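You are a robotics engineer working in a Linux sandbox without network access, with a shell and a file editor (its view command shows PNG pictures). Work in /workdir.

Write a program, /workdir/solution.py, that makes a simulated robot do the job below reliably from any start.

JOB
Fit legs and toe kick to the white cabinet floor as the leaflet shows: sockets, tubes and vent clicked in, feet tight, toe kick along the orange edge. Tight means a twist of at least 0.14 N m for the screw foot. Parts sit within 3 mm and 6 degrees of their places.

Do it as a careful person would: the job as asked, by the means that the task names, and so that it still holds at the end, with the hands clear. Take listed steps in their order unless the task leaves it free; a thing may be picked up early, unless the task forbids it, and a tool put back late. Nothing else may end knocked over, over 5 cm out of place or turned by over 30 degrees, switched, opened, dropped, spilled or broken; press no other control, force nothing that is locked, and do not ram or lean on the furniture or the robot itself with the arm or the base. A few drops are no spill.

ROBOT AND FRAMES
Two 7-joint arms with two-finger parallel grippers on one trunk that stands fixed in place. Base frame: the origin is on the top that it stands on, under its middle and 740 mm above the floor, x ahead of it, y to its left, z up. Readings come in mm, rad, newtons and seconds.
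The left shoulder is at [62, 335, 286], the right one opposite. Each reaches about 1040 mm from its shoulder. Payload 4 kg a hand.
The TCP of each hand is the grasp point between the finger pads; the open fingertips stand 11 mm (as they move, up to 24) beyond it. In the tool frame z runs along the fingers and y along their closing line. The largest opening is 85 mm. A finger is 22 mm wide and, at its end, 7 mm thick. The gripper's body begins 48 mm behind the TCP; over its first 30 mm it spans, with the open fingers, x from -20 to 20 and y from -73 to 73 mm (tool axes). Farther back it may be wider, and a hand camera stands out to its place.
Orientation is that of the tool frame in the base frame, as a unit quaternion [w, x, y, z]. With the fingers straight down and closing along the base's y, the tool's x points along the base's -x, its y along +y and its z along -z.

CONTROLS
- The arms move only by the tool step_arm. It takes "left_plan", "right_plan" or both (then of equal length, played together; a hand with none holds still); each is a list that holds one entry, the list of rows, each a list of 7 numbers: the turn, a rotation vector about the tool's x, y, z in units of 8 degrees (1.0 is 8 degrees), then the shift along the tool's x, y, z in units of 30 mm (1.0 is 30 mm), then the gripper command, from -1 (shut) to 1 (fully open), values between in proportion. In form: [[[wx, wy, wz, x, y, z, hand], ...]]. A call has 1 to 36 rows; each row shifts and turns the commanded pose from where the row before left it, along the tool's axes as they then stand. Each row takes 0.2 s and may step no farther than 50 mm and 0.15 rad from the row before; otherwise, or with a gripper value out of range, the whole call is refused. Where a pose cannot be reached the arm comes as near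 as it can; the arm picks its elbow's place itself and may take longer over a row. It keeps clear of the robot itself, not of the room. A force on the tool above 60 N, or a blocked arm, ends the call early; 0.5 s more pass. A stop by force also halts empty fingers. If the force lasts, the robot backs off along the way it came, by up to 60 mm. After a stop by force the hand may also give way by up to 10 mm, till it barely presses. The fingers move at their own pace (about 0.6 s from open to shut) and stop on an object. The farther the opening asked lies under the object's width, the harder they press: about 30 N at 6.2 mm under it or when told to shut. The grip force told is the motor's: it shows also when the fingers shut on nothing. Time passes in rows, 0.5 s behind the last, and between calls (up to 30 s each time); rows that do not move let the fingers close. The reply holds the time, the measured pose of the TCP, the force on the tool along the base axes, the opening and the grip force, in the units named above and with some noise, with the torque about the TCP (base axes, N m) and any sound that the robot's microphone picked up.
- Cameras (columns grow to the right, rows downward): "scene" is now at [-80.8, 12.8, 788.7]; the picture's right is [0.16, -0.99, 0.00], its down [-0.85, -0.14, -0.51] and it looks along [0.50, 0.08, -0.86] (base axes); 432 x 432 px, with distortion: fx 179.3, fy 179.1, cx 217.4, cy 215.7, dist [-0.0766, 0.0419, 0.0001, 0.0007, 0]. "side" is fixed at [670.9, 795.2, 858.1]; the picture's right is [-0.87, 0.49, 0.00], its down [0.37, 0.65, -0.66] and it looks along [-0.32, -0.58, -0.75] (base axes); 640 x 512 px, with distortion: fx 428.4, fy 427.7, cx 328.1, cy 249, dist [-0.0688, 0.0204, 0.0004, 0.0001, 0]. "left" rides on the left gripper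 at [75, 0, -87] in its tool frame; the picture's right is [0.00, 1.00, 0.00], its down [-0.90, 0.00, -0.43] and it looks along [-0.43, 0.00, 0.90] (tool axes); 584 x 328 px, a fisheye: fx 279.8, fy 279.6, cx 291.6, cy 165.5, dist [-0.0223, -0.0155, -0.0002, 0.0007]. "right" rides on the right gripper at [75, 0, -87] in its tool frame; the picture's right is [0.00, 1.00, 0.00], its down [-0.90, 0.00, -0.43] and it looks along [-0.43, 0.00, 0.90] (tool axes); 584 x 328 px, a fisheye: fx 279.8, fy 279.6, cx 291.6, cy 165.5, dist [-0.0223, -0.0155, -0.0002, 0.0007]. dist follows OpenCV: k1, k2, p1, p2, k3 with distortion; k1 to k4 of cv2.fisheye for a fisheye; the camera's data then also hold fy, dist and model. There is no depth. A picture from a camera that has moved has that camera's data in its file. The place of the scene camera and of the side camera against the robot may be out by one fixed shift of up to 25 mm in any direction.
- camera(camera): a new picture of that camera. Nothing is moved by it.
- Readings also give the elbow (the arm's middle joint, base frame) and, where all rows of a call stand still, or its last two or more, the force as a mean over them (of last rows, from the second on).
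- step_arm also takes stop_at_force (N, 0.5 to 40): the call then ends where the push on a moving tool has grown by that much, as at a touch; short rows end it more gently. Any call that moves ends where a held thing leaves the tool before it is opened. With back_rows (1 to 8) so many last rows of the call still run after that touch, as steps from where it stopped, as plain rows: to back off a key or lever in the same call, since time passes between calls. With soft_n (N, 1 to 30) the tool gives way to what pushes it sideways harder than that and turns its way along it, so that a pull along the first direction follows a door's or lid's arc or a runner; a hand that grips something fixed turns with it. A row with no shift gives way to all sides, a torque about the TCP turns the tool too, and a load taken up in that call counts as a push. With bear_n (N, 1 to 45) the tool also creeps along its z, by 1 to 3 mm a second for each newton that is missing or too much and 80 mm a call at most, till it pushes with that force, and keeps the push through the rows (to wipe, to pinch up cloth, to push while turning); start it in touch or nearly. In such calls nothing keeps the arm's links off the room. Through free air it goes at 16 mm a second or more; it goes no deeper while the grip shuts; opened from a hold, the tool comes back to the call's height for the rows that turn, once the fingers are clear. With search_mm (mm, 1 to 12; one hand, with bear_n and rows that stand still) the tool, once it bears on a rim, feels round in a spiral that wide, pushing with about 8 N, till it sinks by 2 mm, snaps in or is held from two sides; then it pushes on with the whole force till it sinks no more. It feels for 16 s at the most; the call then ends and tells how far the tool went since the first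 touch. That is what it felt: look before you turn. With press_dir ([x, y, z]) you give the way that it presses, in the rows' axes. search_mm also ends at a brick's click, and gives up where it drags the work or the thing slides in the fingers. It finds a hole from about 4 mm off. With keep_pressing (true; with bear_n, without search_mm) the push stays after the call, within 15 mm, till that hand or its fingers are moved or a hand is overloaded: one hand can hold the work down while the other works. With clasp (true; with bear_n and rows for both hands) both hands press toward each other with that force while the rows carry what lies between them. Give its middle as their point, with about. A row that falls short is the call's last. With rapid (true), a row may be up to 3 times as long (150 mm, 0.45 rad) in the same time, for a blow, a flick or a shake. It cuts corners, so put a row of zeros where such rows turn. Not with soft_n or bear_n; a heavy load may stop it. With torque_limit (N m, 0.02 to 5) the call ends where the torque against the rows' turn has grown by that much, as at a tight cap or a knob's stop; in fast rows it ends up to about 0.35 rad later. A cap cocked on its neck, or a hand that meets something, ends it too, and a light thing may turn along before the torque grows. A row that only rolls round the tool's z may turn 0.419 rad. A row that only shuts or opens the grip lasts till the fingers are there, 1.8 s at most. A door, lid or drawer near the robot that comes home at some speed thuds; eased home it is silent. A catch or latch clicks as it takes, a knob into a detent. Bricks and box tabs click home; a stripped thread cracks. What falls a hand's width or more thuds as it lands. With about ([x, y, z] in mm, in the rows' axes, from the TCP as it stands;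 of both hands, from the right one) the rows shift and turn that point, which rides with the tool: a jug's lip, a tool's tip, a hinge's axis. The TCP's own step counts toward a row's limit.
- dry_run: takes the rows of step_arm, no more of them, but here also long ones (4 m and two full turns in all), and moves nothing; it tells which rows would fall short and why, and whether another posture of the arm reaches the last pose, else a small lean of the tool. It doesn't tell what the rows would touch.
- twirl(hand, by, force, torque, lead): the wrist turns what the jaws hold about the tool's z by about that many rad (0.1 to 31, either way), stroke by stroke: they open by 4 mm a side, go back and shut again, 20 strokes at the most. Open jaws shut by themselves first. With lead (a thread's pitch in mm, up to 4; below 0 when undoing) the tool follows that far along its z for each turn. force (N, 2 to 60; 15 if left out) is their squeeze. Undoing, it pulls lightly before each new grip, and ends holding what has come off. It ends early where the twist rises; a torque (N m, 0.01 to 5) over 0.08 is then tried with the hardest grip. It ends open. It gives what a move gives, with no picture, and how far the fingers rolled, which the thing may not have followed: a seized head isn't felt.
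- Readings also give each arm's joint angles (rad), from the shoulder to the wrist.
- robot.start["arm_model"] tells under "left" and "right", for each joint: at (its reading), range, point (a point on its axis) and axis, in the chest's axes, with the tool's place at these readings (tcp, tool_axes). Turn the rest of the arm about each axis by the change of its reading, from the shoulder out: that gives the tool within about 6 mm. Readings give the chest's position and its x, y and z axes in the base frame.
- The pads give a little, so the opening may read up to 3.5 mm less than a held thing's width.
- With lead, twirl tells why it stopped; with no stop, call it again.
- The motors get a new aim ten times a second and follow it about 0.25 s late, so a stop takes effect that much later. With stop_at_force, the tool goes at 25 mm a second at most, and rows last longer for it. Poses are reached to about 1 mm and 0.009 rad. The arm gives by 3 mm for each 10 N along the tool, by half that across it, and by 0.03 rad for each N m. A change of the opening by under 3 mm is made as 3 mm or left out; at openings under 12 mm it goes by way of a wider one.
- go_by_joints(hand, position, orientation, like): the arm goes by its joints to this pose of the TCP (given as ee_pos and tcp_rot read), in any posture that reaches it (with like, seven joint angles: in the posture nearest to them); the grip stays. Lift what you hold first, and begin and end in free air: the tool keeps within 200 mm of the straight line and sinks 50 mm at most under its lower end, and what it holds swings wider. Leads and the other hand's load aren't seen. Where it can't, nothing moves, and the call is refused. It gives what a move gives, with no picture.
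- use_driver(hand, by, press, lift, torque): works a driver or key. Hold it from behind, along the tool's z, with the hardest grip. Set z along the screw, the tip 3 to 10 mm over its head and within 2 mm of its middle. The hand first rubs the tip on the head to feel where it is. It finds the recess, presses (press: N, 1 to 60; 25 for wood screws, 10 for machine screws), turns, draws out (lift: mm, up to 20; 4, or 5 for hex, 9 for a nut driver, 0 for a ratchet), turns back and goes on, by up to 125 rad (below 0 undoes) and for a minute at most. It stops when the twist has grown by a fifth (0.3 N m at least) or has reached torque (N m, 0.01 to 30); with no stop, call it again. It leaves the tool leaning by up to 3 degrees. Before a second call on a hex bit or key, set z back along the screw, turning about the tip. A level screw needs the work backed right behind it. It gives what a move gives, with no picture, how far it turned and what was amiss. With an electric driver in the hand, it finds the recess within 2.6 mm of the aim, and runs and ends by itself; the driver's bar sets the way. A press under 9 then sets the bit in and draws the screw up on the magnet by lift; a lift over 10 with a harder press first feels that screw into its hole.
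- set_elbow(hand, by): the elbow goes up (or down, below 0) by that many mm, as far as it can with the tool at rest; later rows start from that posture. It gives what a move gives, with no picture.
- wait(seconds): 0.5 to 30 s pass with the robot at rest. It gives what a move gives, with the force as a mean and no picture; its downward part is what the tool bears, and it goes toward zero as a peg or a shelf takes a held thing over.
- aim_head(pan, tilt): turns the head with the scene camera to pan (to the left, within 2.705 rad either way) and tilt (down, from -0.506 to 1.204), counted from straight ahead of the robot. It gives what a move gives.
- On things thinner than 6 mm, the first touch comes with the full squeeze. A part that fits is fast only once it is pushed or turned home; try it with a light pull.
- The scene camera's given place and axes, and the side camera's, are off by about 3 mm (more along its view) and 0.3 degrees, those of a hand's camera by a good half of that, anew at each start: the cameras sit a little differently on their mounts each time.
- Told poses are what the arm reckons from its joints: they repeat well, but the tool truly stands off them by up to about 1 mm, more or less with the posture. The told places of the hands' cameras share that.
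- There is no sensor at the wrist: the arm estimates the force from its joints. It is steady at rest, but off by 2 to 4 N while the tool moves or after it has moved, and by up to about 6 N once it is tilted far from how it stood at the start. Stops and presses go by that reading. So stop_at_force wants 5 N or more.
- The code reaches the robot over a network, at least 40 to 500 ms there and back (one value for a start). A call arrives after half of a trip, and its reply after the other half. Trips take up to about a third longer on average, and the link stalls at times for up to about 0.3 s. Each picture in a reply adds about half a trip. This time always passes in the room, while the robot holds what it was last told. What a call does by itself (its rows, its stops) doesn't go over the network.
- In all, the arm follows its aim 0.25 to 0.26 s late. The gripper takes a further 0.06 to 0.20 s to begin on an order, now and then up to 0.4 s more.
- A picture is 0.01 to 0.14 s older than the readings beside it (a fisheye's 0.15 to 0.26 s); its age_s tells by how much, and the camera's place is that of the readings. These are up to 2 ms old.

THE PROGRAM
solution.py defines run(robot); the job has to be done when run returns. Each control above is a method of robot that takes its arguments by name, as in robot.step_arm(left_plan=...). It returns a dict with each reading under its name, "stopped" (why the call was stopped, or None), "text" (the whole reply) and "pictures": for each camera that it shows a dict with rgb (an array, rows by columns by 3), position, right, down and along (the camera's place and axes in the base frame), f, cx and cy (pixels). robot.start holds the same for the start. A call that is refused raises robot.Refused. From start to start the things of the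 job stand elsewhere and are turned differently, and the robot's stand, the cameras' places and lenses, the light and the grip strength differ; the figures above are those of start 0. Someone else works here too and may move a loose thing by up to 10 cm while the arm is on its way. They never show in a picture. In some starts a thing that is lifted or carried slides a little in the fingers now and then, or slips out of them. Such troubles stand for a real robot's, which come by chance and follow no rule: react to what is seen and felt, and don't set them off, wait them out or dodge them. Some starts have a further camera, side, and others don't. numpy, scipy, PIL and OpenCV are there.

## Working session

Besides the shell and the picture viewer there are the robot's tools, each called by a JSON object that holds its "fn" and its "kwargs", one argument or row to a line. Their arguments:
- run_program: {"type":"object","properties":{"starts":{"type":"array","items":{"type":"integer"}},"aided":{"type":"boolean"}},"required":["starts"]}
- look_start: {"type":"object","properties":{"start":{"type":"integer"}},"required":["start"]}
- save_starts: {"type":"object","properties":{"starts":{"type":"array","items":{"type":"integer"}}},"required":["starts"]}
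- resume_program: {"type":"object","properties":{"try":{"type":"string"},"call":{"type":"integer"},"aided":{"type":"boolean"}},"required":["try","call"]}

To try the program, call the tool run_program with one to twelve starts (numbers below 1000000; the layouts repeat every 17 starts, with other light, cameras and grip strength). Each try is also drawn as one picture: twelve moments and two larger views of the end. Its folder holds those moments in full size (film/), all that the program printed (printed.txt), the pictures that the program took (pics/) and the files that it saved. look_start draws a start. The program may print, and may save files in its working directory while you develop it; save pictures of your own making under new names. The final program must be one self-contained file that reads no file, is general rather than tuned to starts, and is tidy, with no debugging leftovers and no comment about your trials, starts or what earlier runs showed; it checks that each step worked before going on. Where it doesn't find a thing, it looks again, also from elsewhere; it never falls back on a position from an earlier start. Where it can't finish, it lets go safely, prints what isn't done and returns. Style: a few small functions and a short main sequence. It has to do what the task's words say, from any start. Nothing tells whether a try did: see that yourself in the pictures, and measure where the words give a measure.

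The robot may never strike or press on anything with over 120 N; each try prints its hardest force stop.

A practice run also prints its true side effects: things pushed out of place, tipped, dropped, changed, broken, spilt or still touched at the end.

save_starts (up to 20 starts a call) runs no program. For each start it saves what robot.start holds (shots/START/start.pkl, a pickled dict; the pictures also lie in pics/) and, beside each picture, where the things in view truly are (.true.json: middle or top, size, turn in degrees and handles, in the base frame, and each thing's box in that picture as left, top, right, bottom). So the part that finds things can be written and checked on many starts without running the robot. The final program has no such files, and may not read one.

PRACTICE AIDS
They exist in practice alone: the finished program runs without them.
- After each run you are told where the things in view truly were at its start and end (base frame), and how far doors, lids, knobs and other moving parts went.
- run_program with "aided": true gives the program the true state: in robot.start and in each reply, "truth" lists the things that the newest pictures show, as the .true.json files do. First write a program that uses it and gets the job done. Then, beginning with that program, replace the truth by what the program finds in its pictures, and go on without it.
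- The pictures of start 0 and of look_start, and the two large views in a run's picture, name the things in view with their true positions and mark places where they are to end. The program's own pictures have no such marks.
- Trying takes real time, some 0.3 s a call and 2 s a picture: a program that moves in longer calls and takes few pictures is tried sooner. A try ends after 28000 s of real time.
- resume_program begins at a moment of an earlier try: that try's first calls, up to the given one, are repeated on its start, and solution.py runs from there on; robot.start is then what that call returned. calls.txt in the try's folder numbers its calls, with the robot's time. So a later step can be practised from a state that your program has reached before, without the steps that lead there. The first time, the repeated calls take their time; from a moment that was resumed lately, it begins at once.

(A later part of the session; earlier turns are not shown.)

```bash
cd /workdir; cat src/h_job.py
```

```text
# ---------------------------------------------------------------- the job

Grasp = namedtuple("Grasp", "cost thing hand hold width posture may_fit turn_seen drag", defaults=[False, False, None])
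SEATS = {SOCKET: 7.0, CLIP: 18.0, TUBE: 24.5, FOOT: 71.3, BOARD: 21.7, VENT: 71.7}     # the height of each when fitted
DEPTHS = {SOCKET: 11.0, CLIP: 8.5, TUBE: 19.5, FOOT: 28.2, BOARD: 24.3, VENT: 38.0}    # and that of its seat's rim above it
PLAY = {BOARD: (1, 1.5, 0.5), VENT: (2, 0.5, 0.5)}     # how far these may sit off their holds: along, deep and turned
PITCH, THREAD, TIGHT = 3.0, 18.5, 0.22      # a foot's lead in mm, its turn to the stop in rad, and the twist in N m


class Fitter(Workplace):
    """Carries the parts to their places, setting them down in between where one grasp will not do."""

    def __init__(self, controls):
        super().__init__(controls)
        self.grasp = None       # by which a part is held
        self.hand = HANDS[0]    # the one at work
        self.aim = np.eye(4)    # the tool pose last gone for
        self.handle = None      # how the part fitted last was held, and the arm's posture over it
        self.shunned = []       # tool poses that have brought trouble

    def cloud(self, hand):
        """Points round the gripper and on what it holds, in the tool frame."""
        if self.grasp is None or hand != self.hand:
            return super().cloud(hand)
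        return np.vstack([super().cloud(hand), apply(inv(self.grasp.hold), self.grasp.thing.kind.points[::3])])

    def free_places(self, kind):
        if kind is CLIP:
            places = [frame(x, y, SEATS[kind], 180) for x, y in LEGS if x < 0]
        elif kind is BOARD:
            places = [frame(-98, 0, SEATS[kind])]
        elif kind is VENT:
            places = [frame(*dict(self.fitted).get(BOARD, np.eye(4))[:2, 3], SEATS[kind])]
        else:
            places = [frame(x, y, SEATS[kind]) for x, y in LEGS]
        return [place for place in places
                if not any(k is kind and norm((pose - place)[:2, 3]) < 10 for k, pose in self.fitted)]

    def stopovers(self, kind, relief):
        """Resting poses on free ground within reach of both arms, and what speaks against each."""
        cells = Relief.cells()
        reach = np.array([norm(cells - arm.shoulder[:2], axis=-1) for arm in self.robot.arms.values()])
        ground = (relief.heights == support_under(self.panel, cells)) & (relief.heights == 0)
        room = Relief.CELL * cv2.distanceTransform(ground.astype(np.uint8), cv2.DIST_L2, 5)
        room[(reach.min(0) < 260) | (reach.max(0) > 680)] = 0
        size, spots = norm(kind.points - kind.middle, axis=1).max(), []
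        if relief.height(level_points(self.panel[:2, 3] + (size + 10) * np.array(SIGNS + [(0, 0)]), 0)).max() <= PANEL_TOP:
            spots.append((*self.panel[:2, 3], PANEL_TOP))
        while len(spots) < 2 and room.max() > size + 25:
            spot = cells[np.unravel_index(room.argmax(), room.shape)]
            spots.append((*spot, 0))
            room[norm(cells - spot, axis=-1) < 150] = 0
        ways = [(frame(*spot, yaw) @ rest, 0.8 * unusual) for spot in spots
                for rest, (_, _, unusual) in zip(kind.rests, kind.leans) for yaw in kind.yaws(rest, 45)]
        return [pose for pose, _ in ways], np.array([cost for _, cost in ways])

    def outlook(self, kind, relief, with_stopovers):
        """Poses to take the part to, the cost that is left from each, and that left from each grasp of each hand."""
        places = [self.panel @ place for place in self.free_places(kind)]
        stops, drawbacks = self.stopovers(kind, relief) if with_stopovers else ([], np.zeros(0))
        holds, widths, grasp_costs = kind.grasps
        costs = {hand: found.costs.min(2) for hand, found in options(kind, places + stops, relief, self.arms()).items()}
        for table in costs.values():
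            table[:len(places), ~may_fit_with(kind, holds, widths)] = np.inf
        left = np.r_[np.zeros(len(places)), np.full(len(stops), np.inf)]
        for _ in range(4):
            onward = {hand: grasp_costs + (table + left[:, None]).min(0) for hand, table in costs.items()}
            again = np.min([(costs[hand] + onward[hand]).min(1) for hand in HANDS], axis=0)
            left[len(places):] = 1.8 + drawbacks + again[len(places):]
        return places + stops, left, onward

    def efforts(self, found, hand):
        """The costs of these options, with the way to them and the trouble that they have brought."""
        costs = found.costs + 0.08 * abs(found.postures - self.robot.angles(hand)).max(-1) + 0.4 * (hand != self.hand)
        for tool in self.shunned:
            costs += 1.5 * (abs((found.tools - tool)[..., :3, :] / [0.3, 0.3, 0.3, 10]).max((-1, -2)) < 1)
        return costs

    def go_over(self, tool, posture):
        self.aim = tool
        self.travel(self.hand, posture)
        return self.look(self.hand)

    def best_grasp(self, thing, with_stopovers):
        relief, kind = self.relief(thing), thing.kind
        onward, grasps = self.outlook(kind, relief, with_stopovers)[2], []
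        holds, widths, _ = kind.grasps
        for hand, found in options(kind, [thing.pose], relief, self.arms()).items():
            costs = self.efforts(found, hand)[0] + onward[hand][:, None]
            i, spin = np.unravel_index(costs.argmin(), costs.shape)
            grasps.append(Grasp(costs[i, spin], thing, hand, inv(thing.pose) @ found.tools[0, i, spin], widths[i],
                                found.postures[0, i, spin], may_fit_with(kind, holds, widths)[i]))
        return min(grasps, key=lambda grasp: grasp.cost)

    def shifts_to_grasp(self, thing, relief):
        """Free ways along the ground to where the part can be grasped, best first, each with the cost that is left."""
        kind, shifts = thing.kind, lattice(*2 * [np.arange(-150.0, 151, 10)]).reshape(-1, 2)
        core = kind.middle + (kind.points[::5] - kind.middle) * (1 - 6 / np.ptp(kind.points, axis=0))
        for share in np.linspace(0.1, 1, 10):
            shifts = shifts[relief.clearance(np.array([shifted(thing.pose, *share * way) for way in shifts]), core) > 0]
        shifts = np.vstack([(0, 0), shifts[::len(shifts) // 80 + 1]])
        onward, poses = self.outlook(kind, relief, True)[2], [shifted(thing.pose, *way) for way in shifts]
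        costs = norm(shifts, axis=1) / 100 + np.min([(found.costs.min(2) + onward[hand]).min(1) for hand, found
                                                     in options(kind, poses, relief, self.arms()).items()], axis=0)
        return [(shifts[i], costs[i]) for i in np.argsort(costs) if costs[i] < np.inf]

    def drags(self, thing):
        """Ways to slide a part that cannot be grasped where it lies, with the fingertips on its top."""
        relief, top = self.relief(thing), apply(thing.pose, thing.kind.points)[:, 2].max()
        tools = np.array([frame(*thing.middle[:2], top, yaw, 180 + lean) @ frame(z=-tip_reach(0))
                          for yaw, lean in product(range(0, 360, 15), (0, -20, 20))])
        for (shift, left), (hand, (arm, neighbour)) in product(self.shifts_to_grasp(thing, relief)[:6], self.arms().items()):
            costs = left
            for share in np.linspace(1, 0, 6):
                postures, strain = postures_for(arm, shifted(tools, *share * shift), relief, neighbour)
                costs = costs + (strain + tool_costs(shifted(tools, *share * shift), np.zeros(len(tools)), relief)) / 6
            i = costs.argmin()
            if costs[i] < np.inf:
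                yield Grasp(costs[i], thing, hand, inv(thing.pose) @ tools[i], 0, postures[i], drag=shift)

    def choose(self, kind):
        """The best grasp on any loose part of this kind."""
        things = [thing for thing in self.loose if thing.kind is kind]
        if not things:
            raise Defeat(f"no {kind.name} is to be found")
        for with_stopovers in (False, True):
            best = min((self.best_grasp(thing, with_stopovers) for thing in things), key=lambda grasp: grasp.cost)
            if best.cost < (np.inf if with_stopovers else 3.0):
                return best
        drags = [drag for thing in things if kind is not BOARD and thing.drags < 3 for drag in self.drags(thing)]
        if drags:
            return min(drags, key=lambda drag: drag.cost)
        self.doubted += things
        self.loose = [thing for thing in self.loose if thing not in things]
        raise Trouble(f"no way to grasp a {kind.name}")

    def approach(self, kind):
        """Go over a loose part and look again. Returns the grasp, or None if the look calls for another plan."""
        for _ in range(3):
            if not any(thing.kind is kind for thing in self.loose):
                self.survey()
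        grasp = self.choose(kind)
        thing, self.hand = grasp.thing, grasp.hand
        self.park(other(self.hand))
        self.robot.grip(self.hand, opening_for(grasp.width))
        planned = thing.pose
        if not self.confirm(self.go_over(planned @ grasp.hold, grasp.posture), thing):
            return None
        change = inv(planned) @ thing.pose
        cost = tool_costs((thing.pose @ grasp.hold)[None], np.array([grasp.width]), self.relief(thing), -1)[0]
        return grasp if norm(change[:3, 3]) < 10 and norm(turn_of(change)) < 0.2 and cost < np.inf else None

    def confirm(self, view, thing):
        """Correct the thing's pose by this close view. If it or a part near it has gone, seek that and return False."""
        self.clutter[bare_cells([view], self.panel)] = 0
        pose, share = fit_resting([view], thing, (1.5, 1.5, 3) if thing.sure else (3, 3, 5))
        lost = self.missing(view)
        if share > (0.25 if thing.sure else 0.5):
            thing.pose, lost = pose, [part for part in lost if part is not thing or share < 0.5]
        else:
            lost.insert(0, thing)
        for part in lost[:1]:
            self.loose.remove(part)
            self.doubted.append(part)
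            self.seek(view.hand, part.kind, part.middle)
        return not lost

    def drag(self, grasp):
        thing = grasp.thing
        thing.sure, thing.drags = False, thing.drags + 1
        if self.robot.reach(self.hand, shifted(thing.pose @ grasp.hold, z=-8), 3, 6):
            self.robot.press(self.hand, 7, grasp.drag)
            thing.pose = shifted(thing.pose, *grasp.drag)
        self.let_go(grasp.width)

    def pick(self, kind):
        """Take a loose part and lift it."""
        grasp = self.approach(kind)
        if grasp is None or grasp.drag is not None:
            return grasp and self.drag(grasp)
        robot, hand, tool = self.robot, self.hand, grasp.thing.pose @ grasp.hold
        robot.reach(hand, tool, 5, 12)
        miss = inv(tool) @ robot.pose(hand)
        if norm(miss[:3, 3]) < 3:
            robot.grip(hand, 0)
        if abs(robot.width(hand) - grasp.width) > 4:
            grasp.thing.sure = False
            self.let_go(grasp.width)
            raise Trouble(f"the fingers did not get hold of the {kind.name}")
        self.loose.remove(grasp.thing)
        miss = inv(tool) @ robot.pose(hand)     # the pads centre and square the part along their closing line
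        self.grasp = grasp._replace(hold=grasp.hold @ frame(miss[0, 3], 0, miss[2, 3], pitch=np.degrees(turn_of(miss)[1])))
        robot.move(hand, hover_over(robot.pose(hand)), 6)
        self.check_held()
        self.check_hold(self.look(hand), lifted=True)

    def check_held(self):
        if self.robot.width(self.hand) < self.grasp.width - 6:
            raise Trouble(f"the {self.grasp.thing.kind.name} has slipped out")

    def check_hold(self, view, lifted=False):
        """Correct the hold by this view of the part. Returns False if it is not the hold that was reckoned with."""
        grasp, kind, view = self.grasp, self.grasp.thing.kind, view.close_up()
        if lifted or kind in (FOOT, BOARD):     # of the others, the parts behind them blur the outline
            (snug, share), (slid, slid_share) = (
                fit_held(view, kind, self.robot.pose(self.hand), grasp.hold, (0.5, *play, 2 if kind is CLIP else 0.01))
                for play in (PLAY.get(kind, (0.2, 0.2, 0.2)), (3, 5, 6)))
            if slid_share > share + 0.32:
                self.grasp = grasp._replace(hold=slid, may_fit=kind is BOARD)
                return False
            if lifted:
                self.grasp = grasp._replace(hold=snug)
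        if kind is VENT:
            return self.weigh_vent(chamfer_evidence(view, self.held_pose()))
        return kind is not SOCKET or not grasp.may_fit or self.follow_pegs(view)

    def weigh_vent(self, evidence):
        """Add to what speaks for the held vent being the way up that its hold has it; returns whether it still is."""
        grasp, belief = self.grasp, min(self.grasp.thing.belief + evidence, 3)
        grasp.thing.belief = abs(belief)
        if belief < 0:
            hold = frame(z=38, roll=180) @ grasp.hold
            self.grasp = grasp._replace(hold=hold, may_fit=may_fit_with(VENT, hold[None], np.array([grasp.width]))[0])
        return belief >= 0

    def follow_pegs(self, view):
        """Correct the held socket's turn by the view, going halfway if it is near to the known one; returns that."""
        turn = peg_turn(view, self.robot.pose(self.hand), self.grasp.hold)
        near = abs(turn) < 6 and self.grasp.turn_seen
        self.grasp = self.grasp._replace(hold=frame(yaw=-turn / (1 + near)) @ self.grasp.hold, turn_seen=True)
        return near

    def destination(self):
        """Where to take the held part: its pose there, the arm's posture over it, and whether that is its place."""
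        grasp, relief = self.grasp, self.relief()
        kind, count = grasp.thing.kind, len(self.free_places(grasp.thing.kind))
        for with_stopovers in (False, True)[not grasp.may_fit:]:
            poses, left, _ = self.outlook(kind, relief, with_stopovers)
            found = options(kind, poses, relief, self.arms([self.hand]), grasp)[self.hand]
            costs = self.efforts(found, self.hand)[:, 0] + left[:, None]
            costs[:count] += 0 if grasp.may_fit else np.inf
            if kind is SOCKET:
                costs[:count, np.arange(24) % 6 > 0] = np.inf
            i, spin = np.unravel_index(costs.argmin(), costs.shape)
            if np.isfinite(costs[i, spin]):
                return found.tools[i, 0, spin] @ inv(grasp.hold), found.postures[i, 0, spin], i < count
        raise Trouble(f"no place to take the {kind.name} to")

    def put(self):
        """Take the held part to its place and fit it, or set it down for a better grasp."""
        robot, hand, kind = self.robot, self.hand, self.grasp.thing.kind
        pose, posture, final = self.destination()
        view = self.go_over(pose @ self.grasp.hold, posture)
        self.check_held()
        if not self.check_hold(view):
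            return
        if not final:
            if not robot.reach(hand, shifted(pose @ self.grasp.hold, z=15), 5, 8):
                robot.reach(hand, shifted(pose @ self.grasp.hold, z=-1), 2, 6)
            self.check_held()
            self.grasp.thing.pose, self.grasp.thing.sure = pose, True
            self.loose.append(self.grasp.thing)
            return self.let_go(self.grasp.width)
        place = inv(self.panel) @ pose
        view.hide(apply(self.held_pose(), kind.points))
        if self.follow_panel(view) > 10:
            return
        self.grasp = self.grasp._replace(may_fit=kind is BOARD)     # after a failure a small part is taken anew
        seat = {CLIP: self.slip_on, FOOT: self.screw_in, BOARD: self.slip_on}.get(kind, self.snap_in)
        seat(self.panel @ place, DEPTHS[kind])
        self.fitted.append((kind, min(self.free_places(kind), key=lambda free: norm((free - place)[:2, 3]))))
        self.handle = inv(self.fitted[-1][1]) @ place @ self.grasp.hold, posture
        self.let_go(self.grasp.width)
        if kind is CLIP:
            self.check_clip()

    def check_clip(self):
        """Look at the clip fitted last; if it is askew, it counts as a loose part again."""
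        view, place = self.look(self.hand), self.fitted_things()[-1].pose
        fits = [fit_resting([view], Thing(CLIP, place @ frame(yaw=yaw)), (1.5, 1.5, 4)) for yaw in (0, -7, 7, -14, 14)]
        pose, share = max(fits, key=lambda entry: entry[1])
        if share > 0.33 and norm(turn_of(inv(place) @ pose)) > np.radians(3.5):
            self.fitted.pop()
            self.loose.append(Thing(CLIP, pose, sure=True))

    def held_pose(self):
        return self.robot.pose(self.hand) @ inv(self.grasp.hold)

    def gap(self, pose):
        """How far the held part is above this pose."""
        return self.held_pose()[2, 3] - pose[2, 3]

    def lower_into(self, pose, depth):
        """Lower the held part into its seat, feeling round about if it lands on the rim."""
        robot, hand = self.robot, self.hand
        goal = pose @ self.grasp.hold
        if not robot.reach(hand, shifted(goal, z=depth + 3), 5, 9):
            robot.reach(hand, shifted(goal, z=-2), 2, 9)
        for least, options in ((3, {}), (0.7 * depth, {"search_mm": 3})):
            self.check_held()
            if self.gap(pose) > least:
                robot.press(hand, 12, **options)

    def snap_in(self, pose, depth):
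        """Push the held part home till it clicks; between two attempts it may settle in the opened fingers."""
        robot, hand, clicks = self.robot, self.hand, self.robot.clicks
        self.lower_into(pose, depth)
        for force in (22, 32, 0, 22, 36):
            if robot.clicks > clicks:
                return
            if force:
                robot.press(hand, force)
            elif self.gap(pose) < 0.65 * depth:
                robot.grip(hand, self.grasp.width + 6)
                robot.grip(hand, 0)
                self.check_held()
            else:
                break
        if robot.clicks == clicks:
            if self.grasp.thing.kind is VENT and self.gap(pose) < 3:
                self.weigh_vent(-6)
            raise Trouble(f"the {self.grasp.thing.kind.name} did not click")

    def slip_on(self, pose, depth):
        """Lower the held part to the bottom of a seat that it only rests in."""
        self.lower_into(pose, depth)
        if self.gap(pose) > 0.6 * depth:
            raise Trouble(f"the {self.grasp.thing.kind.name} does not go all the way down")

    def screw_in(self, pose, depth):
        """Put the held foot into its tube and turn it till it is tight."""
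        self.lower_into(pose, depth)
        if self.gap(pose) > 0.7 * depth:
            raise Trouble("the foot does not go into its tube")
        rolled = 0
        for _ in range(4):
            stopped = self.robot.call("twirl", hand=self.hand, by=24, force=20, torque=TIGHT, lead=PITCH)
            rolled += self.robot.reading["fingers rolled"]
            if stopped and "rose" in stopped and rolled > 0.75 * THREAD:
                return
        self.let_go(self.grasp.width)
        raise Defeat("a foot does not get tight")

    def measure_board(self):
        """Look at the fitted toe kick from above and note where it is; returns how far it is off the middle."""
        view = self.look_down(self.hand, *apply(self.panel, np.array([[-75.0, 0, 0]]))[0, :2], 340)
        if view is None:
            raise Trouble("the toe kick cannot be looked at")
        self.follow_panel(view)
        board = dict(self.fitted)[BOARD]
        (x, y), _, _ = fit([view], BOARD, lambda _, values: self.panel @ shifted(board, *values), (0.5, 3))
        self.shift_board(x, y)
        return board[1, 3] + y

    def shift_board(self, x, y):
        self.fitted = [(kind, shifted(pose, x, y) if kind in (BOARD, VENT) else pose) for kind, pose in self.fitted]

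    def centre_board(self):
        """Slide the toe kick along its clips till it is in the middle, holding it as it or the vent was last held."""
        robot, hand, (hold, posture) = self.robot, self.hand, self.handle
        for limit in (1.5, 1.8, 2.0, 2.2, 2.5):
            offset = self.measure_board()
            if abs(offset) < limit:
                return
            self.travel(hand, posture)
            if not robot.reach(hand, self.panel @ self.fitted[-1][1] @ hold, 5, 10):
                robot.grip(hand, 0)
                robot.nudge(hand, *-offset * self.panel[:2, 1], stride=1, stop_at_force=12)
                self.shift_board(0, -offset)
            self.let_go(12)
        raise Trouble("the toe kick does not stay in the middle")

    def let_go(self, width):
        robot, hand = self.robot, self.hand
        robot.grip(hand, opening_for(width))
        self.grasp = None
        robot.move(hand, hover_over(robot.pose(hand)), 10)

    def recover(self):
        """After a trouble: get the hand into free air, and look for the part if it has been dropped."""
        robot, hand = self.robot, self.hand
        room = self.relief().clearance(robot.pose(hand)[None], self.cloud(hand))[0]
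        if room < 30:
            robot.nudge(hand, z=min(40 - room, 90), stride=5)
        if self.grasp and robot.width(hand) < self.grasp.width - 6:
            kind, self.grasp = self.grasp.thing.kind, None
            robot.grip(hand, 60)
            self.seek(hand, kind, robot.pose(hand)[:3, 3])
        if not self.free_places(BOARD):
            self.measure_board()

    def fit_all(self, kind):
        for _ in range(24 + 6 * COUNTS[kind]):
            if not self.free_places(kind):
                return
            try:
                self.put() if self.grasp else self.pick(kind)
            except Trouble as trouble:
                print(f"Trying again: {trouble}.")
                self.shunned.append(self.aim)
                with suppress(Trouble):
                    self.recover()
        raise Defeat(f"a {kind.name} could not be fitted")

    def withdraw(self):
        """Set down what is still held, and take both hands away."""
        if self.grasp:
            self.grasp = self.grasp._replace(may_fit=False)
            with suppress(Trouble):
                self.put()
        if self.grasp:
            self.robot.nudge(self.hand, z=-self.robot.pose(self.hand)[2, 3], stride=5, stop_at_force=6)
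            self.let_go(self.grasp.width)
        for hand in HANDS:
            with suppress(Trouble):
                self.park(hand)


def run(robot):
    fitter = Fitter(robot)
    try:
        fitter.raise_hands()
        fitter.survey()
        for kind in (SOCKET, CLIP, TUBE, FOOT, BOARD, VENT):
            fitter.fit_all(kind)
            if kind in (BOARD, VENT):
                fitter.centre_board()
        print("All parts are fitted.")
    except (Trouble, Defeat) as trouble:
        left = [f"{kind.name} x{len(fitter.free_places(kind))}" for kind in COUNTS if fitter.free_places(kind)]
        print(f"Not finished: {trouble}. Not fitted: {', '.join(left) or 'nothing'}.")
    fitter.withdraw()
```

```bash
cd /workdir; cat src/x_log.py src/x_exp.py t_see.py t_sv.py t_held.py dev.py; ls; ls runs | tail -30
```

```text
# ---- DEV LOGGING
import pickle,time,sys,zlib,base64,traceback
_F=open('log.txt','w'); _N=[0]; _J=[None]; _TR={}
def L(*a): _F.write(" ".join(map(str,a))+"\n"); _F.flush()
def V(a,n=1): return '('+','.join('%.*f'%(n,x) for x in a)+')'
def PD(T): return V(T[:3,3])+V(np.degrees(turn_of(T)))
_KN={'cabinet floor':PANEL,'leg socket':SOCKET,'toe kick clip':CLIP,'leg tube':TUBE,'screw foot':FOOT,'toe kick board':BOARD,'air vent':VENT}
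_call=Robot.call
def _c(s,control,**a):
    _N[0]+=1; t=time.time()
    try: r=getattr(s.controls,control)(**a)
    except s.controls.Refused as e: L(_N[0],control,'REFUSED',e,V(a.get('like',[]),2)); raise
    s.reading={**s.reading,**r}; s.clicks+=any(w in str(r.get('heard')) for w in('snap','click'))
    h=a.get('hand') or a.get('camera') or ('left' if 'left_plan' in a else 'right' if 'right_plan' in a else _J[0].hand); R=s.reading
    ex={k:v for k,v in r.items() if not k.startswith(('left_','right_','chest','head','stopped_','stopped ')) and k not in('text','pictures','time_s','truth') and v is not None and 'joints allow' not in k}
    for k in [k for k in ex if k.startswith('stopp') and k!='stopped']: ex.pop(k)
    if 'stopped' in ex: ex['stopped']=ex['stopped'].replace('the force on the tool changed by as much as was asked','F').split('; the commanded')[0].replace('stopped in ','').replace(' hand)',')')
    o={k:v for k,v in a.items() if k not in('left_plan','right_plan','hand','camera','position','orientation','like','seconds','press_dir')}
    if control=='camera':
        _TR['t']=r.get('truth') or []; _TR['n']=_N[0]; L(_N[0],'cam',h)
        _TR.setdefault('cams',{})[_N[0]]={k:v for k,v in R.items() if k not in('pictures','text','arm_model')}
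    elif control!='wait' or ex: L(_N[0],'%.0f'%R['time_s'],control[:4],h[0],V(R[h+'_ee_pos']),'F'+V(R[h+'_ft_force'],0),'w%.1f'%R[h+'_width']+(' dq'+V(R[h+'_joint angles']-np.array(a['like']),1) if 'like' in a and abs(R[h+'_joint angles']-np.array(a['like'])).max()>0.15 else ''),' '.join('%s=%s'%(k[:4],v) for k,v in o.items()),' '.join('%s:%s'%(k[:5],v) for k,v in ex.items())[:330])
    return r['stopped']
Robot.call=_c
def truth_near(kind,p):
    c=[(norm(np.array(t['centre'])-p),t) for t in _TR.get('t',[]) if _KN.get(t['name']) is kind]
    if not c: return ''
    d,t=min(c,key=lambda x:x[0]); return ' T%s y%s t%s'%(V(p-t['centre']),t['yaw'],t['tilt']) if d<40 else ''
def desc(t): return '%s%s yaw%.1f up%.2f'%(t.kind.name,V(t.middle),np.degrees(np.arctan2(t.pose[1,0],t.pose[0,0])),t.pose[2,2])+truth_near(t.kind,t.middle)
def wrap(o,n,f):
    g=getattr(o,n) if not isinstance(o,dict) else o[n]
    def w(*a,**k):
        t=time.time(); r=g(*a,**k); m=f(r,*a,**k)
        if m: L('  .',n,m,'[%.0fs]'%(time.time()-t) if time.time()-t>3 else '')
        return r
    setattr(o,n,w) if not isinstance(o,dict) else o.__setitem__(n,w)
G=globals()
wrap(G,'fit_held',lambda r,v,k,tool,hold,sp:'%.2f d%s %s'%(r[1],PD(inv(r[0])@hold),desc(Thing(k,tool@inv(r[0])))))
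wrap(G,'chamfer_evidence',lambda r,*a:'%.1f'%r)
wrap(G,'peg_turn',lambda r,*a:'%.1f'%r)
wrap(G,'fit_resting',lambda r,vs,t,*a:sys._getframe(2).f_code.co_name not in('find','seek_panel') and '%.2f d%s %s'%(r[1],V((r[0]-t.pose)[:3,3]),desc(Thing(PANEL if t.kind.name==PANEL.name else t.kind,r[0]))))
wrap(G,'calibrate',lambda r,vs,p:'%d %s L%s R%s'%(len(vs),PD(r[0]),PD(r[1]['left']),PD(r[1]['right'])))
wrap(Search,'find',lambda r,s,k,*a:k.name+' '+' '.join('%.2f(%d,%d,%d)'%(m,*t.middle[:2],round(10*t.pose[2,2])) for m,t in r[:7]))
wrap(Workplace,'take_stock',lambda r,s,v:'; '.join('%s%s'%(t.kind.name[:4],V(t.middle,0)) for t in s.loose))
wrap(Fitter,'choose',lambda r,s,k:'%.1f %s %s fit=%s w%.0f toolz%s hold%s'%(r.cost,r.hand,desc(r.thing),r.may_fit if r.drag is None else 'DRAG%s'%r.drag,r.width,V((r.thing.pose@r.hold)[:3,2],2),V(r.hold[:3,3],0)))
wrap(Fitter,'destination',lambda r,s:'%s final=%s q%s'%(desc(Thing(s.grasp.thing.kind,r[0])),r[2],V(r[1])))
_ti=Trouble.__init__
def _t(s,*a): _ti(s,*a); L('  !! TROUBLE',*a)
Trouble.__init__=_t
_KS=[PANEL,SOCKET,CLIP,TUBE,FOOT,BOARD,VENT]
def snapshot(j):
    th=lambda t:(_KS.index(t.kind),t.pose,t.sure,t.belief,t.drags)
    S={k:v for k,v in vars(j).items() if k not in('robot','loose','fitted','grasp','fixed','doubted','examined')}
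    S.update(loose=[th(t) for t in j.loose],fitted=[(_KS.index(k),p) for k,p in j.fitted],grasp=j.grasp and tuple(j.grasp._replace(thing=th(j.grasp.thing))),opening=dict(j.robot.opening),start={k:v for k,v in _TR['start'].items() if k!='pictures'},n=_N[0])
    open('state_%d.pk'%_N[0],'wb').write(zlib.compress(pickle.dumps(S))); L('  . state',_N[0])
def restore(robot,blob):
    S=pickle.loads(zlib.decompress(base64.b64decode(blob))); now=robot.start
    class C:
        start=S.pop('start')
    j=Fitter(C); j.robot.controls=robot; j.robot.reading={**C.start,**now}; j.robot.opening=S.pop('opening'); _N[0]=S.pop('n'); _TR['start']=C.start
    th=lambda t:Thing(_KS[t[0]],*t[1:])
    vars(j).update(S); j.loose=[th(t) for t in j.loose]; j.fitted=[(_KS[k],p) for k,p in j.fitted]
    if j.grasp: j.grasp=Grasp(*j.grasp); j.grasp=j.grasp._replace(thing=th(j.grasp.thing))
    _J[0]=j; return j
_fi=Fitter.__init__
def _f(s,c): _fi(s,c); _J[0]=s; _TR['start']=c.start
Fitter.__init__=_f
for _n in ('pick','put'):
    def _mk(g):
        def w(s,*a,**k): snapshot(s); return g(s,*a,**k)
        return w
    setattr(Fitter,_n,_mk(getattr(Fitter,_n)))
def finish(): pickle.dump(_TR.get('cams'),open('cams.pk','wb'))

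def _after(name):
    g=getattr(Fitter,name)
    def w(s,pose,depth):
        c=s.robot.clicks; L('  . hover',desc(Thing(s.grasp.thing.kind,s.held_pose())))
        if s.grasp.thing.kind in (BOARD,VENT): s.robot.move(s.hand,shifted(pose@s.grasp.hold,z=depth+6),5,stop_at_force=10); s.look(s.hand); L('  . low',desc(Thing(s.grasp.thing.kind,s.held_pose())))
        try: return g(s,pose,depth)
        finally:
            if s.grasp: L('  . gap',name,V(s.held_pose()[:3,3]-pose[:3,3]),'clicks',s.robot.clicks-c)
    setattr(Fitter,name,w)
for _n in ('snap_in','slip_on','screw_in'): _after(_n)
def rel():
    T=_TR.get('t',[]); P=[t for t in T if t['name']=='cabinet floor']
    if not P: return ''
    P=P[0]; F=frame(*P['centre'][:2],0,P['yaw']+90); out=[]
    if F[:3,0]@_J[0].panel[:3,0]<0: F=F@frame(yaw=180)
    for t in T:
        if _KN.get(t['name'],VENT if 'vent' in t['name'] else None) in (CLIP,BOARD,VENT):
            out.append('%s%s y%.0f t%s'%(t['name'][-5:],V(apply(inv(F),np.array([t['centre']]))[0]),(t['yaw']-P['yaw']+90)%180-90,t['tilt']))
    return ' '.join(out)
_lg=Fitter.let_go
def _lg2(s,w):
    _lg(s,w); s.look(s.hand)
    if s.fitted: t=s.fitted_things()[-1]; L('  . gap after',desc(t))
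Fitter.let_go=_lg2
wrap(Fitter,'measure_board',lambda r,s:'gap measured %s %s'%(V(dict(s.fitted)[BOARD][:3,3]),rel()))
def print(*a): L('  . gap PRINT',*a)
_run=run
def run(robot):
    if BLOB:
        j=restore(robot,BLOB); j.raise_hands=lambda:0; sv=j.survey
        def once(): j.survey=sv
        j.survey=once; G['Fitter']=lambda r:j
    try: _run(robot); snapshot(_J[0])
    except Exception: L('Error',traceback.format_exc()[-600:])
    finish()
from dev import *
import zlib
def state(run,n):
    S=pickle.loads(zlib.decompress(open(glob.glob(f'runs/{run}*/state_{n}.pk')[0],'rb').read())); return S
def view(run,n,S=None,width=85):
    f=[f for f in glob.glob(f'runs/{run}*/pics/{n:03d}_*.png') if 'left' in f or 'right' in f][0]
    v=loadview(f,width)
    if S: v.pose=v.pose@S['corrections'][v.hand]; v.lay_panel(S['panel'])
    return v
KS=[PANEL,SOCKET,CLIP,TUBE,FOOT,BOARD,VENT]
def job(run,n):
    S=state(run,n)
    class C: start=S.pop('start')
    j=Fitter(C); j.robot.opening=S.pop('opening'); S.pop('n'); th=lambda t:Thing(KS[t[0]],*t[1:])
    vars(j).update(S); j.loose=[th(t) for t in j.loose]; j.fitted=[(KS[k],p) for k,p in j.fitted]
    if j.grasp: j.grasp=Grasp(*j.grasp); j.grasp=j.grasp._replace(thing=th(j.grasp.thing))
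    return j
def relief_img(j,x0,x1,y0,y1,s=3):
    H=j.relief().heights; a=((np.array([[x0,y0],[x1,y1]])-Relief.CORNER)/2).astype(int)
    h=H[a[0,0]:a[1,0],a[0,1]:a[1,1]][::-1,::-1]
    return cv2.resize(cv2.applyColorMap(np.clip(h*3,0,255).astype(np.uint8),cv2.COLORMAP_TURBO),None,fx=s,fy=s,interpolation=0)
def ortho(views,x0,x1,y0,y1,z,s=1.5):
    c=level_points(lattice(np.arange(x1,x0,-1/s),np.arange(y1,y0,-1/s)),z); out=0; W=1e-9
    for v in views:
        d=norm(v.eye-c,axis=-1); px=v.project(c); w=((v.eye[2]-z)/d)**24*(400/d)**2*sample(v.free,px)
        out=out+w[...,None]*sample(v.picture['rgb'],px); W=W+w[...,None]
    return (255*(out/W/255)**0.7).astype(np.uint8)[...,::-1].copy()
def held_view(run,n):
    """view for log call n, with the robot's readings, and the job state before it"""
    cams=pickle.load(open(glob.glob(f'runs/{run}*/cams.pk')[0],'rb')); R=cams[n]
    ns=sorted(int(f.split('_')[-1][:-3]) for f in glob.glob(f'runs/{run}*/state_*.pk'))
    j=job(run,max(k for k in ns if k<n)); j.robot.reading={**j.robot.reading,**R}
    fs=sorted(glob.glob(f'runs/{run}*/pics/*_left.json')+glob.glob(f'runs/{run}*/pics/*_right.json'))
    fs=[f for f in fs if '/000_' not in f and 'true' not in f]
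    f=sorted(fs,key=lambda f:int(f.split('/')[-1].split('_')[0]))[sorted(cams).index(n)-len(cams)]
    c=json.load(open(f)); c['rgb']=cv2.imread(f[:-4]+'png')[...,::-1].copy(); h='left' if 'left' in f else 'right'
    v=View(c,h,robot_clouds(j.robot),j.panel); v.pose=v.pose@j.corrections[h]; v.tool=j.robot.pose(h)
    later=[k for k in ns if k>=n]; v.after=job(run,later[0]) if later else None
    return v,j
from t_see import *
def survey_views(run,lo,hi):
    cams=pickle.load(open(glob.glob(f'runs/{run}*/cams.pk')[0],'rb'))
    ns=sorted(int(f.split('_')[-1][:-3]) for f in glob.glob(f'runs/{run}*/state_*.pk'))
    j=job(run,max([k for k in ns if k<lo] or [ns[0]]))
    fs=sorted(glob.glob(f'runs/{run}*/pics/*_left.json')+glob.glob(f'runs/{run}*/pics/*_right.json'))
    fs=sorted([f for f in fs if '/000_' not in f and 'true' not in f],key=lambda f:int(f.split('/')[-1].split('_')[0]))
    out=[]
    for n in sorted(cams):
        if lo<=n<=hi:
            j.robot.reading={**j.robot.reading,**cams[n]}; f=fs[sorted(cams).index(n)-len(cams)]
            c=json.load(open(f)); c['rgb']=cv2.imread(f[:-4]+'png')[...,::-1].copy(); h='left' if 'left' in f else 'right'
            v=View(c,h,robot_clouds(j.robot),j.panel); v.name=f; v.n=n; v.tool=j.robot.pose(h)
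            if lo>ns[0]: v.pose=v.pose@j.corrections[h]
            out.append(v)
    return out,j
if __name__=='__main__':
    ims=[]
    for r in ('022_start23','022_start27'):
        vs,j=survey_views(r,0,42); print(len(vs))
        a=ortho(vs[:12],300,700,-450,150,44,1.0); s=Search(vs[:12],j.panel,(300,-450),(700,150))
        b=cv2.resize((255*s.layer(48)[::-1,::-1]).clip(0,255).astype(np.uint8),a.shape[1::-1])
        ims.append(np.hstack([a,b]))
    cv2.imwrite('v/a.png',np.vstack(ims))
from t_sv import *
import multiprocessing as mp
def one(run):
    cv2.setNumThreads(1); L=open(f'runs/{run}/log.txt').read().split('\n'); out=[]
    for i,l in enumerate(L):
        if '. hover' in l:
            n=max(int(x.split()[0]) for x in L[i-12:i] if re.match(r'\d+ cam',x)); v,j=held_view(run,n); g=j.grasp
            if not g: continue
            v=v.close_up(); k=g.thing.kind
            m=re.search(r'hover (?:toe )?\w+\(([^)]*)\).* T\(([^)]*)\) y(\S+) t(\d+)',l); tr=np.array(eval(m[1]))-eval(m[2]) if m else None
            res=[]
            for sp in (PLAY.get(k,(.2,.2,.2)),(3,5,6)):
                h,sh=fit_held(v,k,v.tool,g.hold,(0.5,*sp,4 if k is CLIP else .01)); res.append((sh,h))
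            E=[]
            for h in (g.hold,res[0][1],res[1][1]):
                P=v.tool@inv(h); E.append(np.r_[Thing(k,P).middle-(tr if m else Thing(k,v.tool@inv(g.hold)).middle),(np.degrees(np.arctan2(P[1,0],P[0,0]))-float(m[3])+90+45)%90-45 if m and k in(CLIP,BOARD) else 0])
            out.append((run,n,k.name,res[0][0],res[1][0],np.array(E),m and int(m[4])))
    return out
if __name__=='__main__':
    with mp.Pool(2) as P: R=sum(P.map(one,[f.split('/')[1] for f in sorted(glob.glob('runs/022*/cams.pk'))]),[])
    for k in set(r[2] for r in R):
        A=[r for r in R if r[2]==k]; d=np.array([r[4]-r[3] for r in A]); print(k,len(A),'share',np.percentile([r[3] for r in A],[0,10,50]),'gain',np.percentile(d,[50,90,100]),'rms',*[np.sqrt(np.mean([r[5][i]**2 for r in A],0)) for i in (0,1)])
    for run,n,k,a,b,E,t in R:
        if b>a+0.15 or abs(E[0]).max()>3 or k in('clip','toe kick') and abs(E[1]).max()>2.5: print(run[4:],n,k,'%.2f %.2f'%(a,b),*E.round(1),t)
import os,json,glob,re,sys,pickle,numpy as np,cv2
src=''.join(open(f).read() for f in sorted(glob.glob('/workdir/src/[a-h]_*.py')))
open('/workdir/core.py','w').write(src)
from core import *
np.set_printoptions(precision=2,suppress=True,linewidth=170)
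CAM=np.eye(4); CAM[:3,:3]=np.array([[0,1,0],[-0.9034,0,-0.4288],[-0.4288,0,0.9034]]).T; CAM[:3,3]=75,0,-87
def loadview(f,width=85):
    c=json.load(open(f[:-4]+'.json')); c['rgb']=cv2.imread(f)[...,::-1].copy()
    v=View(c,'left' if 'left' in f else 'right',[]); v.tool=v.pose@inv(CAM); v.name=f
    v.hidden=[apply(v.tool,c) for c in finger_clouds(width)]+[s.skin(20) for s in MAST]+[Round(50,0,0,345,ROBOT,60,y).skin(30) for y in (-330,330)]
    return v
def overlay(v,items,half=None,scale=4,gamma=0.7,mask=True,centre=None,dots=True):
    im=(255*(v.picture['rgb'][...,::-1]/255.)**gamma).astype(np.uint8)
    k,p=items[0]; uv=v.project(apply(p,k.points)); c=(uv.min(0)+uv.max(0))/2 if centre is None else np.array(centre)
    if half is None: half=int(np.ptp(uv,axis=0).max()/2+12); scale=200/half
    M=np.array([[scale,0,scale*(half-c[0])],[0,scale,scale*(half-c[1])]],float); n=int(2*half*scale)
    o=cv2.warpAffine(im,M,(n,n),flags=cv2.INTER_CUBIC)
    if mask:
        m=cv2.warpAffine(v.free,M,(n,n)); cs,_=cv2.findContours((m>0.5).astype(np.uint8),cv2.RETR_LIST,cv2.CHAIN_APPROX_NONE); cv2.drawContours(o,cs,-1,(255,128,0),1)
    for k,p in items if dots else []:
        pts=outline(v,k,p)[0]
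        for u in v.project(apply(p,pts))@M[:,:2].T+M[:,2]: cv2.circle(o,(int(round(u[0]*16)),int(round(u[1]*16))),20,(0,0,255),-1,cv2.LINE_AA,4)
    return o
def label(o,t): cv2.putText(o,t,(3,14),cv2.FONT_HERSHEY_SIMPLEX,0.45,(0,255,255),1); return o
from sheet import grid
KN={'cabinet floor':PANEL,'leg socket':SOCKET,'toe kick clip':CLIP,'leg tube':TUBE,'screw foot':FOOT,'toe kick board':BOARD}
def truething(t):
    k=KN.get(t['name'],VENT); x,y,z=t['centre']; yaw=t['yaw']; z0=t['foot_top_z'][0]; h=t['foot_top_z'][1]-z0
    if k is TUBE: r=k.rests[1 if h<40 else 0]
    elif k is VENT: r=k.rests[1 if h<30 else 0]
    else: r=k.rests[0]
    return Thing(k,frame(x,y,z0,yaw+{PANEL:90,BOARD:90,VENT:90,CLIP:-90}.get(k,0))@r)
def truths(i):
    from truth import things
    return [truething(t) for t in things(i)]
__pycache__
core.py
dev.py
e1.py
ed.py
ex0.py
kin0.py
lg.sh
lib0.py
mk.sh
mv0.py
pics
runs
sheet.py
shots
sm.sh
solution.py
src
start0
t1.py
t2.py
t_arm.py
t_cal.py
t_ch.py
t_dim.py
t_find.py
t_held.py
t_mask.py
t_pan.py
t_peg.py
t_plan.py
t_rrt.py
t_see.py
t_sv.py
t_vent.py
truth.py
v
018_start0
019_start0
020_start1
020_start3
020_start7
020_start9
021_start13
021_start2
021_start4
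021_start5
021_start6
021_start7
022_start17
022_start21
022_start22
022_start23
022_start25
022_start27
022_start28
022_start29
022_start30
022_start31
022_start32
022_start33
023_start40
023_start42
023_start44
023_start45
023_start47
023_start48
```

```bash
cd /workdir; for d in runs/02[0-3]*; do grep -v " cam \| state " $d/log.txt | grep -B4 "slipped out" | cut -c1-170 | grep -v "^  \. \(dest\|peg\|fit_held\|cham\)" | sed "s|^|${d##*/} |" | cut -c5-; done | head -120
```

```text
start3   . fit_resting 0.83 d(1.2,1.1,0.0) foot(329.1,-679.9,21.7) yaw0.0 up1.00 T(1.1,0.1,-0.3) y173.0 t0 
start3 349 912 step r (328.9,-679.7,48.7) F(-2,2,3) w60.5 stop=12 
start3 350 913 step r (328.7,-680.1,49.2) F(-2,2,4) w50.5  
start3 351 916 step r (328.6,-679.5,118.7) F(-1,2,1) w31.3  stopp:row 12 (right): the held thing left the tool
start3   !! TROUBLE the foot has slipped out
start3   . gap PRINT Trying again: the foot has slipped out.
start7   . fit_resting 0.86 d(-3.2,-3.2,2.5) toe kick(515.9,-171.3,51.5) yaw0.1 up1.00 T(0.9,-1.3,1.5) y-90.0 t0 
start7 516 1502 step l (516.2,-168.0,60.0) F(1,2,-0) w22.0 stop=12 
start7 517 1504 step l (516.1,-168.2,60.1) F(-2,2,0) w12.1  
start7 518 1506 step l (516.8,-168.2,101.2) F(0,1,-1) w0.0  stopp:row 8 (left): the held thing left the tool
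start7   !! TROUBLE the toe kick has slipped out
start7   . gap PRINT Trying again: the toe kick has slipped out.
start30   . fit_resting 0.92 d(0.2,0.2,0.0) cabinet floor(281.8,171.3,9.0) yaw-1.0 up1.00 T(0.8,1.3,0.0) y-91.0 t0 
start30   . fit_resting 0.92 d(0.2,0.2,0.0) cabinet floor(281.8,171.3,9.0) yaw-1.0 up1.00 T(0.8,1.3,0.0) y-91.0 t0 
start30   . hover socket(224.7,297.1,95.4) yaw-90.4 up1.00 T(0.7,0.1,0.4) y89.0 t0
start30 133 300 step l (234.5,295.4,85.7) F(0,3,-1) w27.9 stop=9 stopp:row 9 (left): the held thing left the tool
start30   !! TROUBLE the socket has slipped out
start30   . gap snap_in (-0.5,-0.3,32.9) clicks 0
start30   . gap PRINT Trying again: the socket has slipped out.
start30 --
start30   . fit_resting 0.82 d(-3.0,-0.9,-0.0) foot(250.6,-291.4,21.7) yaw0.0 up1.00 T(0.6,0.6,-0.3) y-114.0 t0 
start30 349 785 step l (250.8,-291.7,48.7) F(1,2,1) w60.7 stop=12 
start30 350 786 step l (250.9,-291.8,49.3) F(0,2,0) w50.4  
start30 351 789 step l (250.2,-292.1,96.8) F(-0,1,-1) w17.6  stopp:row 9 (left): the held thing left the tool
start30   !! TROUBLE the foot has slipped out
start30   . gap PRINT Trying again: the foot has slipped out.
start45 274 616 step r (381.3,233.1,65.0) F(-5,-4,23) w30.8 bear=22 
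start45 275 618 step r (381.3,233.0,64.8) F(-8,-8,32) w30.8 bear=32 
start45 276 621 step r (380.8,232.3,64.4) F(-3,-0,1) w36.8  
start45 277 623 step r (380.8,232.4,64.3) F(-3,-1,0) w0.0  
start45   !! TROUBLE the tube has slipped out
start45   . gap snap_in (1.4,3.7,-14.7) clicks 0
start45   . gap PRINT Trying again: the tube has slipped out.
start47   . fit_resting 0.61 d(0.8,1.4,-0.0) socket(296.2,400.0,18.5) yaw0.0 up1.00 T(1.2,1.0,-0.5) y-61.0 t0 
start47 61 151 step l (300.4,400.3,44.2) F(1,1,-0) w52.3 stop=12 
start47 62 152 step l (300.4,400.3,45.0) F(1,1,-0) w42.9  
start47 63 155 step l (300.7,400.5,114.2) F(1,0,-2) w6.2  stopp:row 12 (left): the held thing left the tool
start47   !! TROUBLE the socket has slipped out
start47   . gap PRINT Trying again: the socket has slipped out.
```

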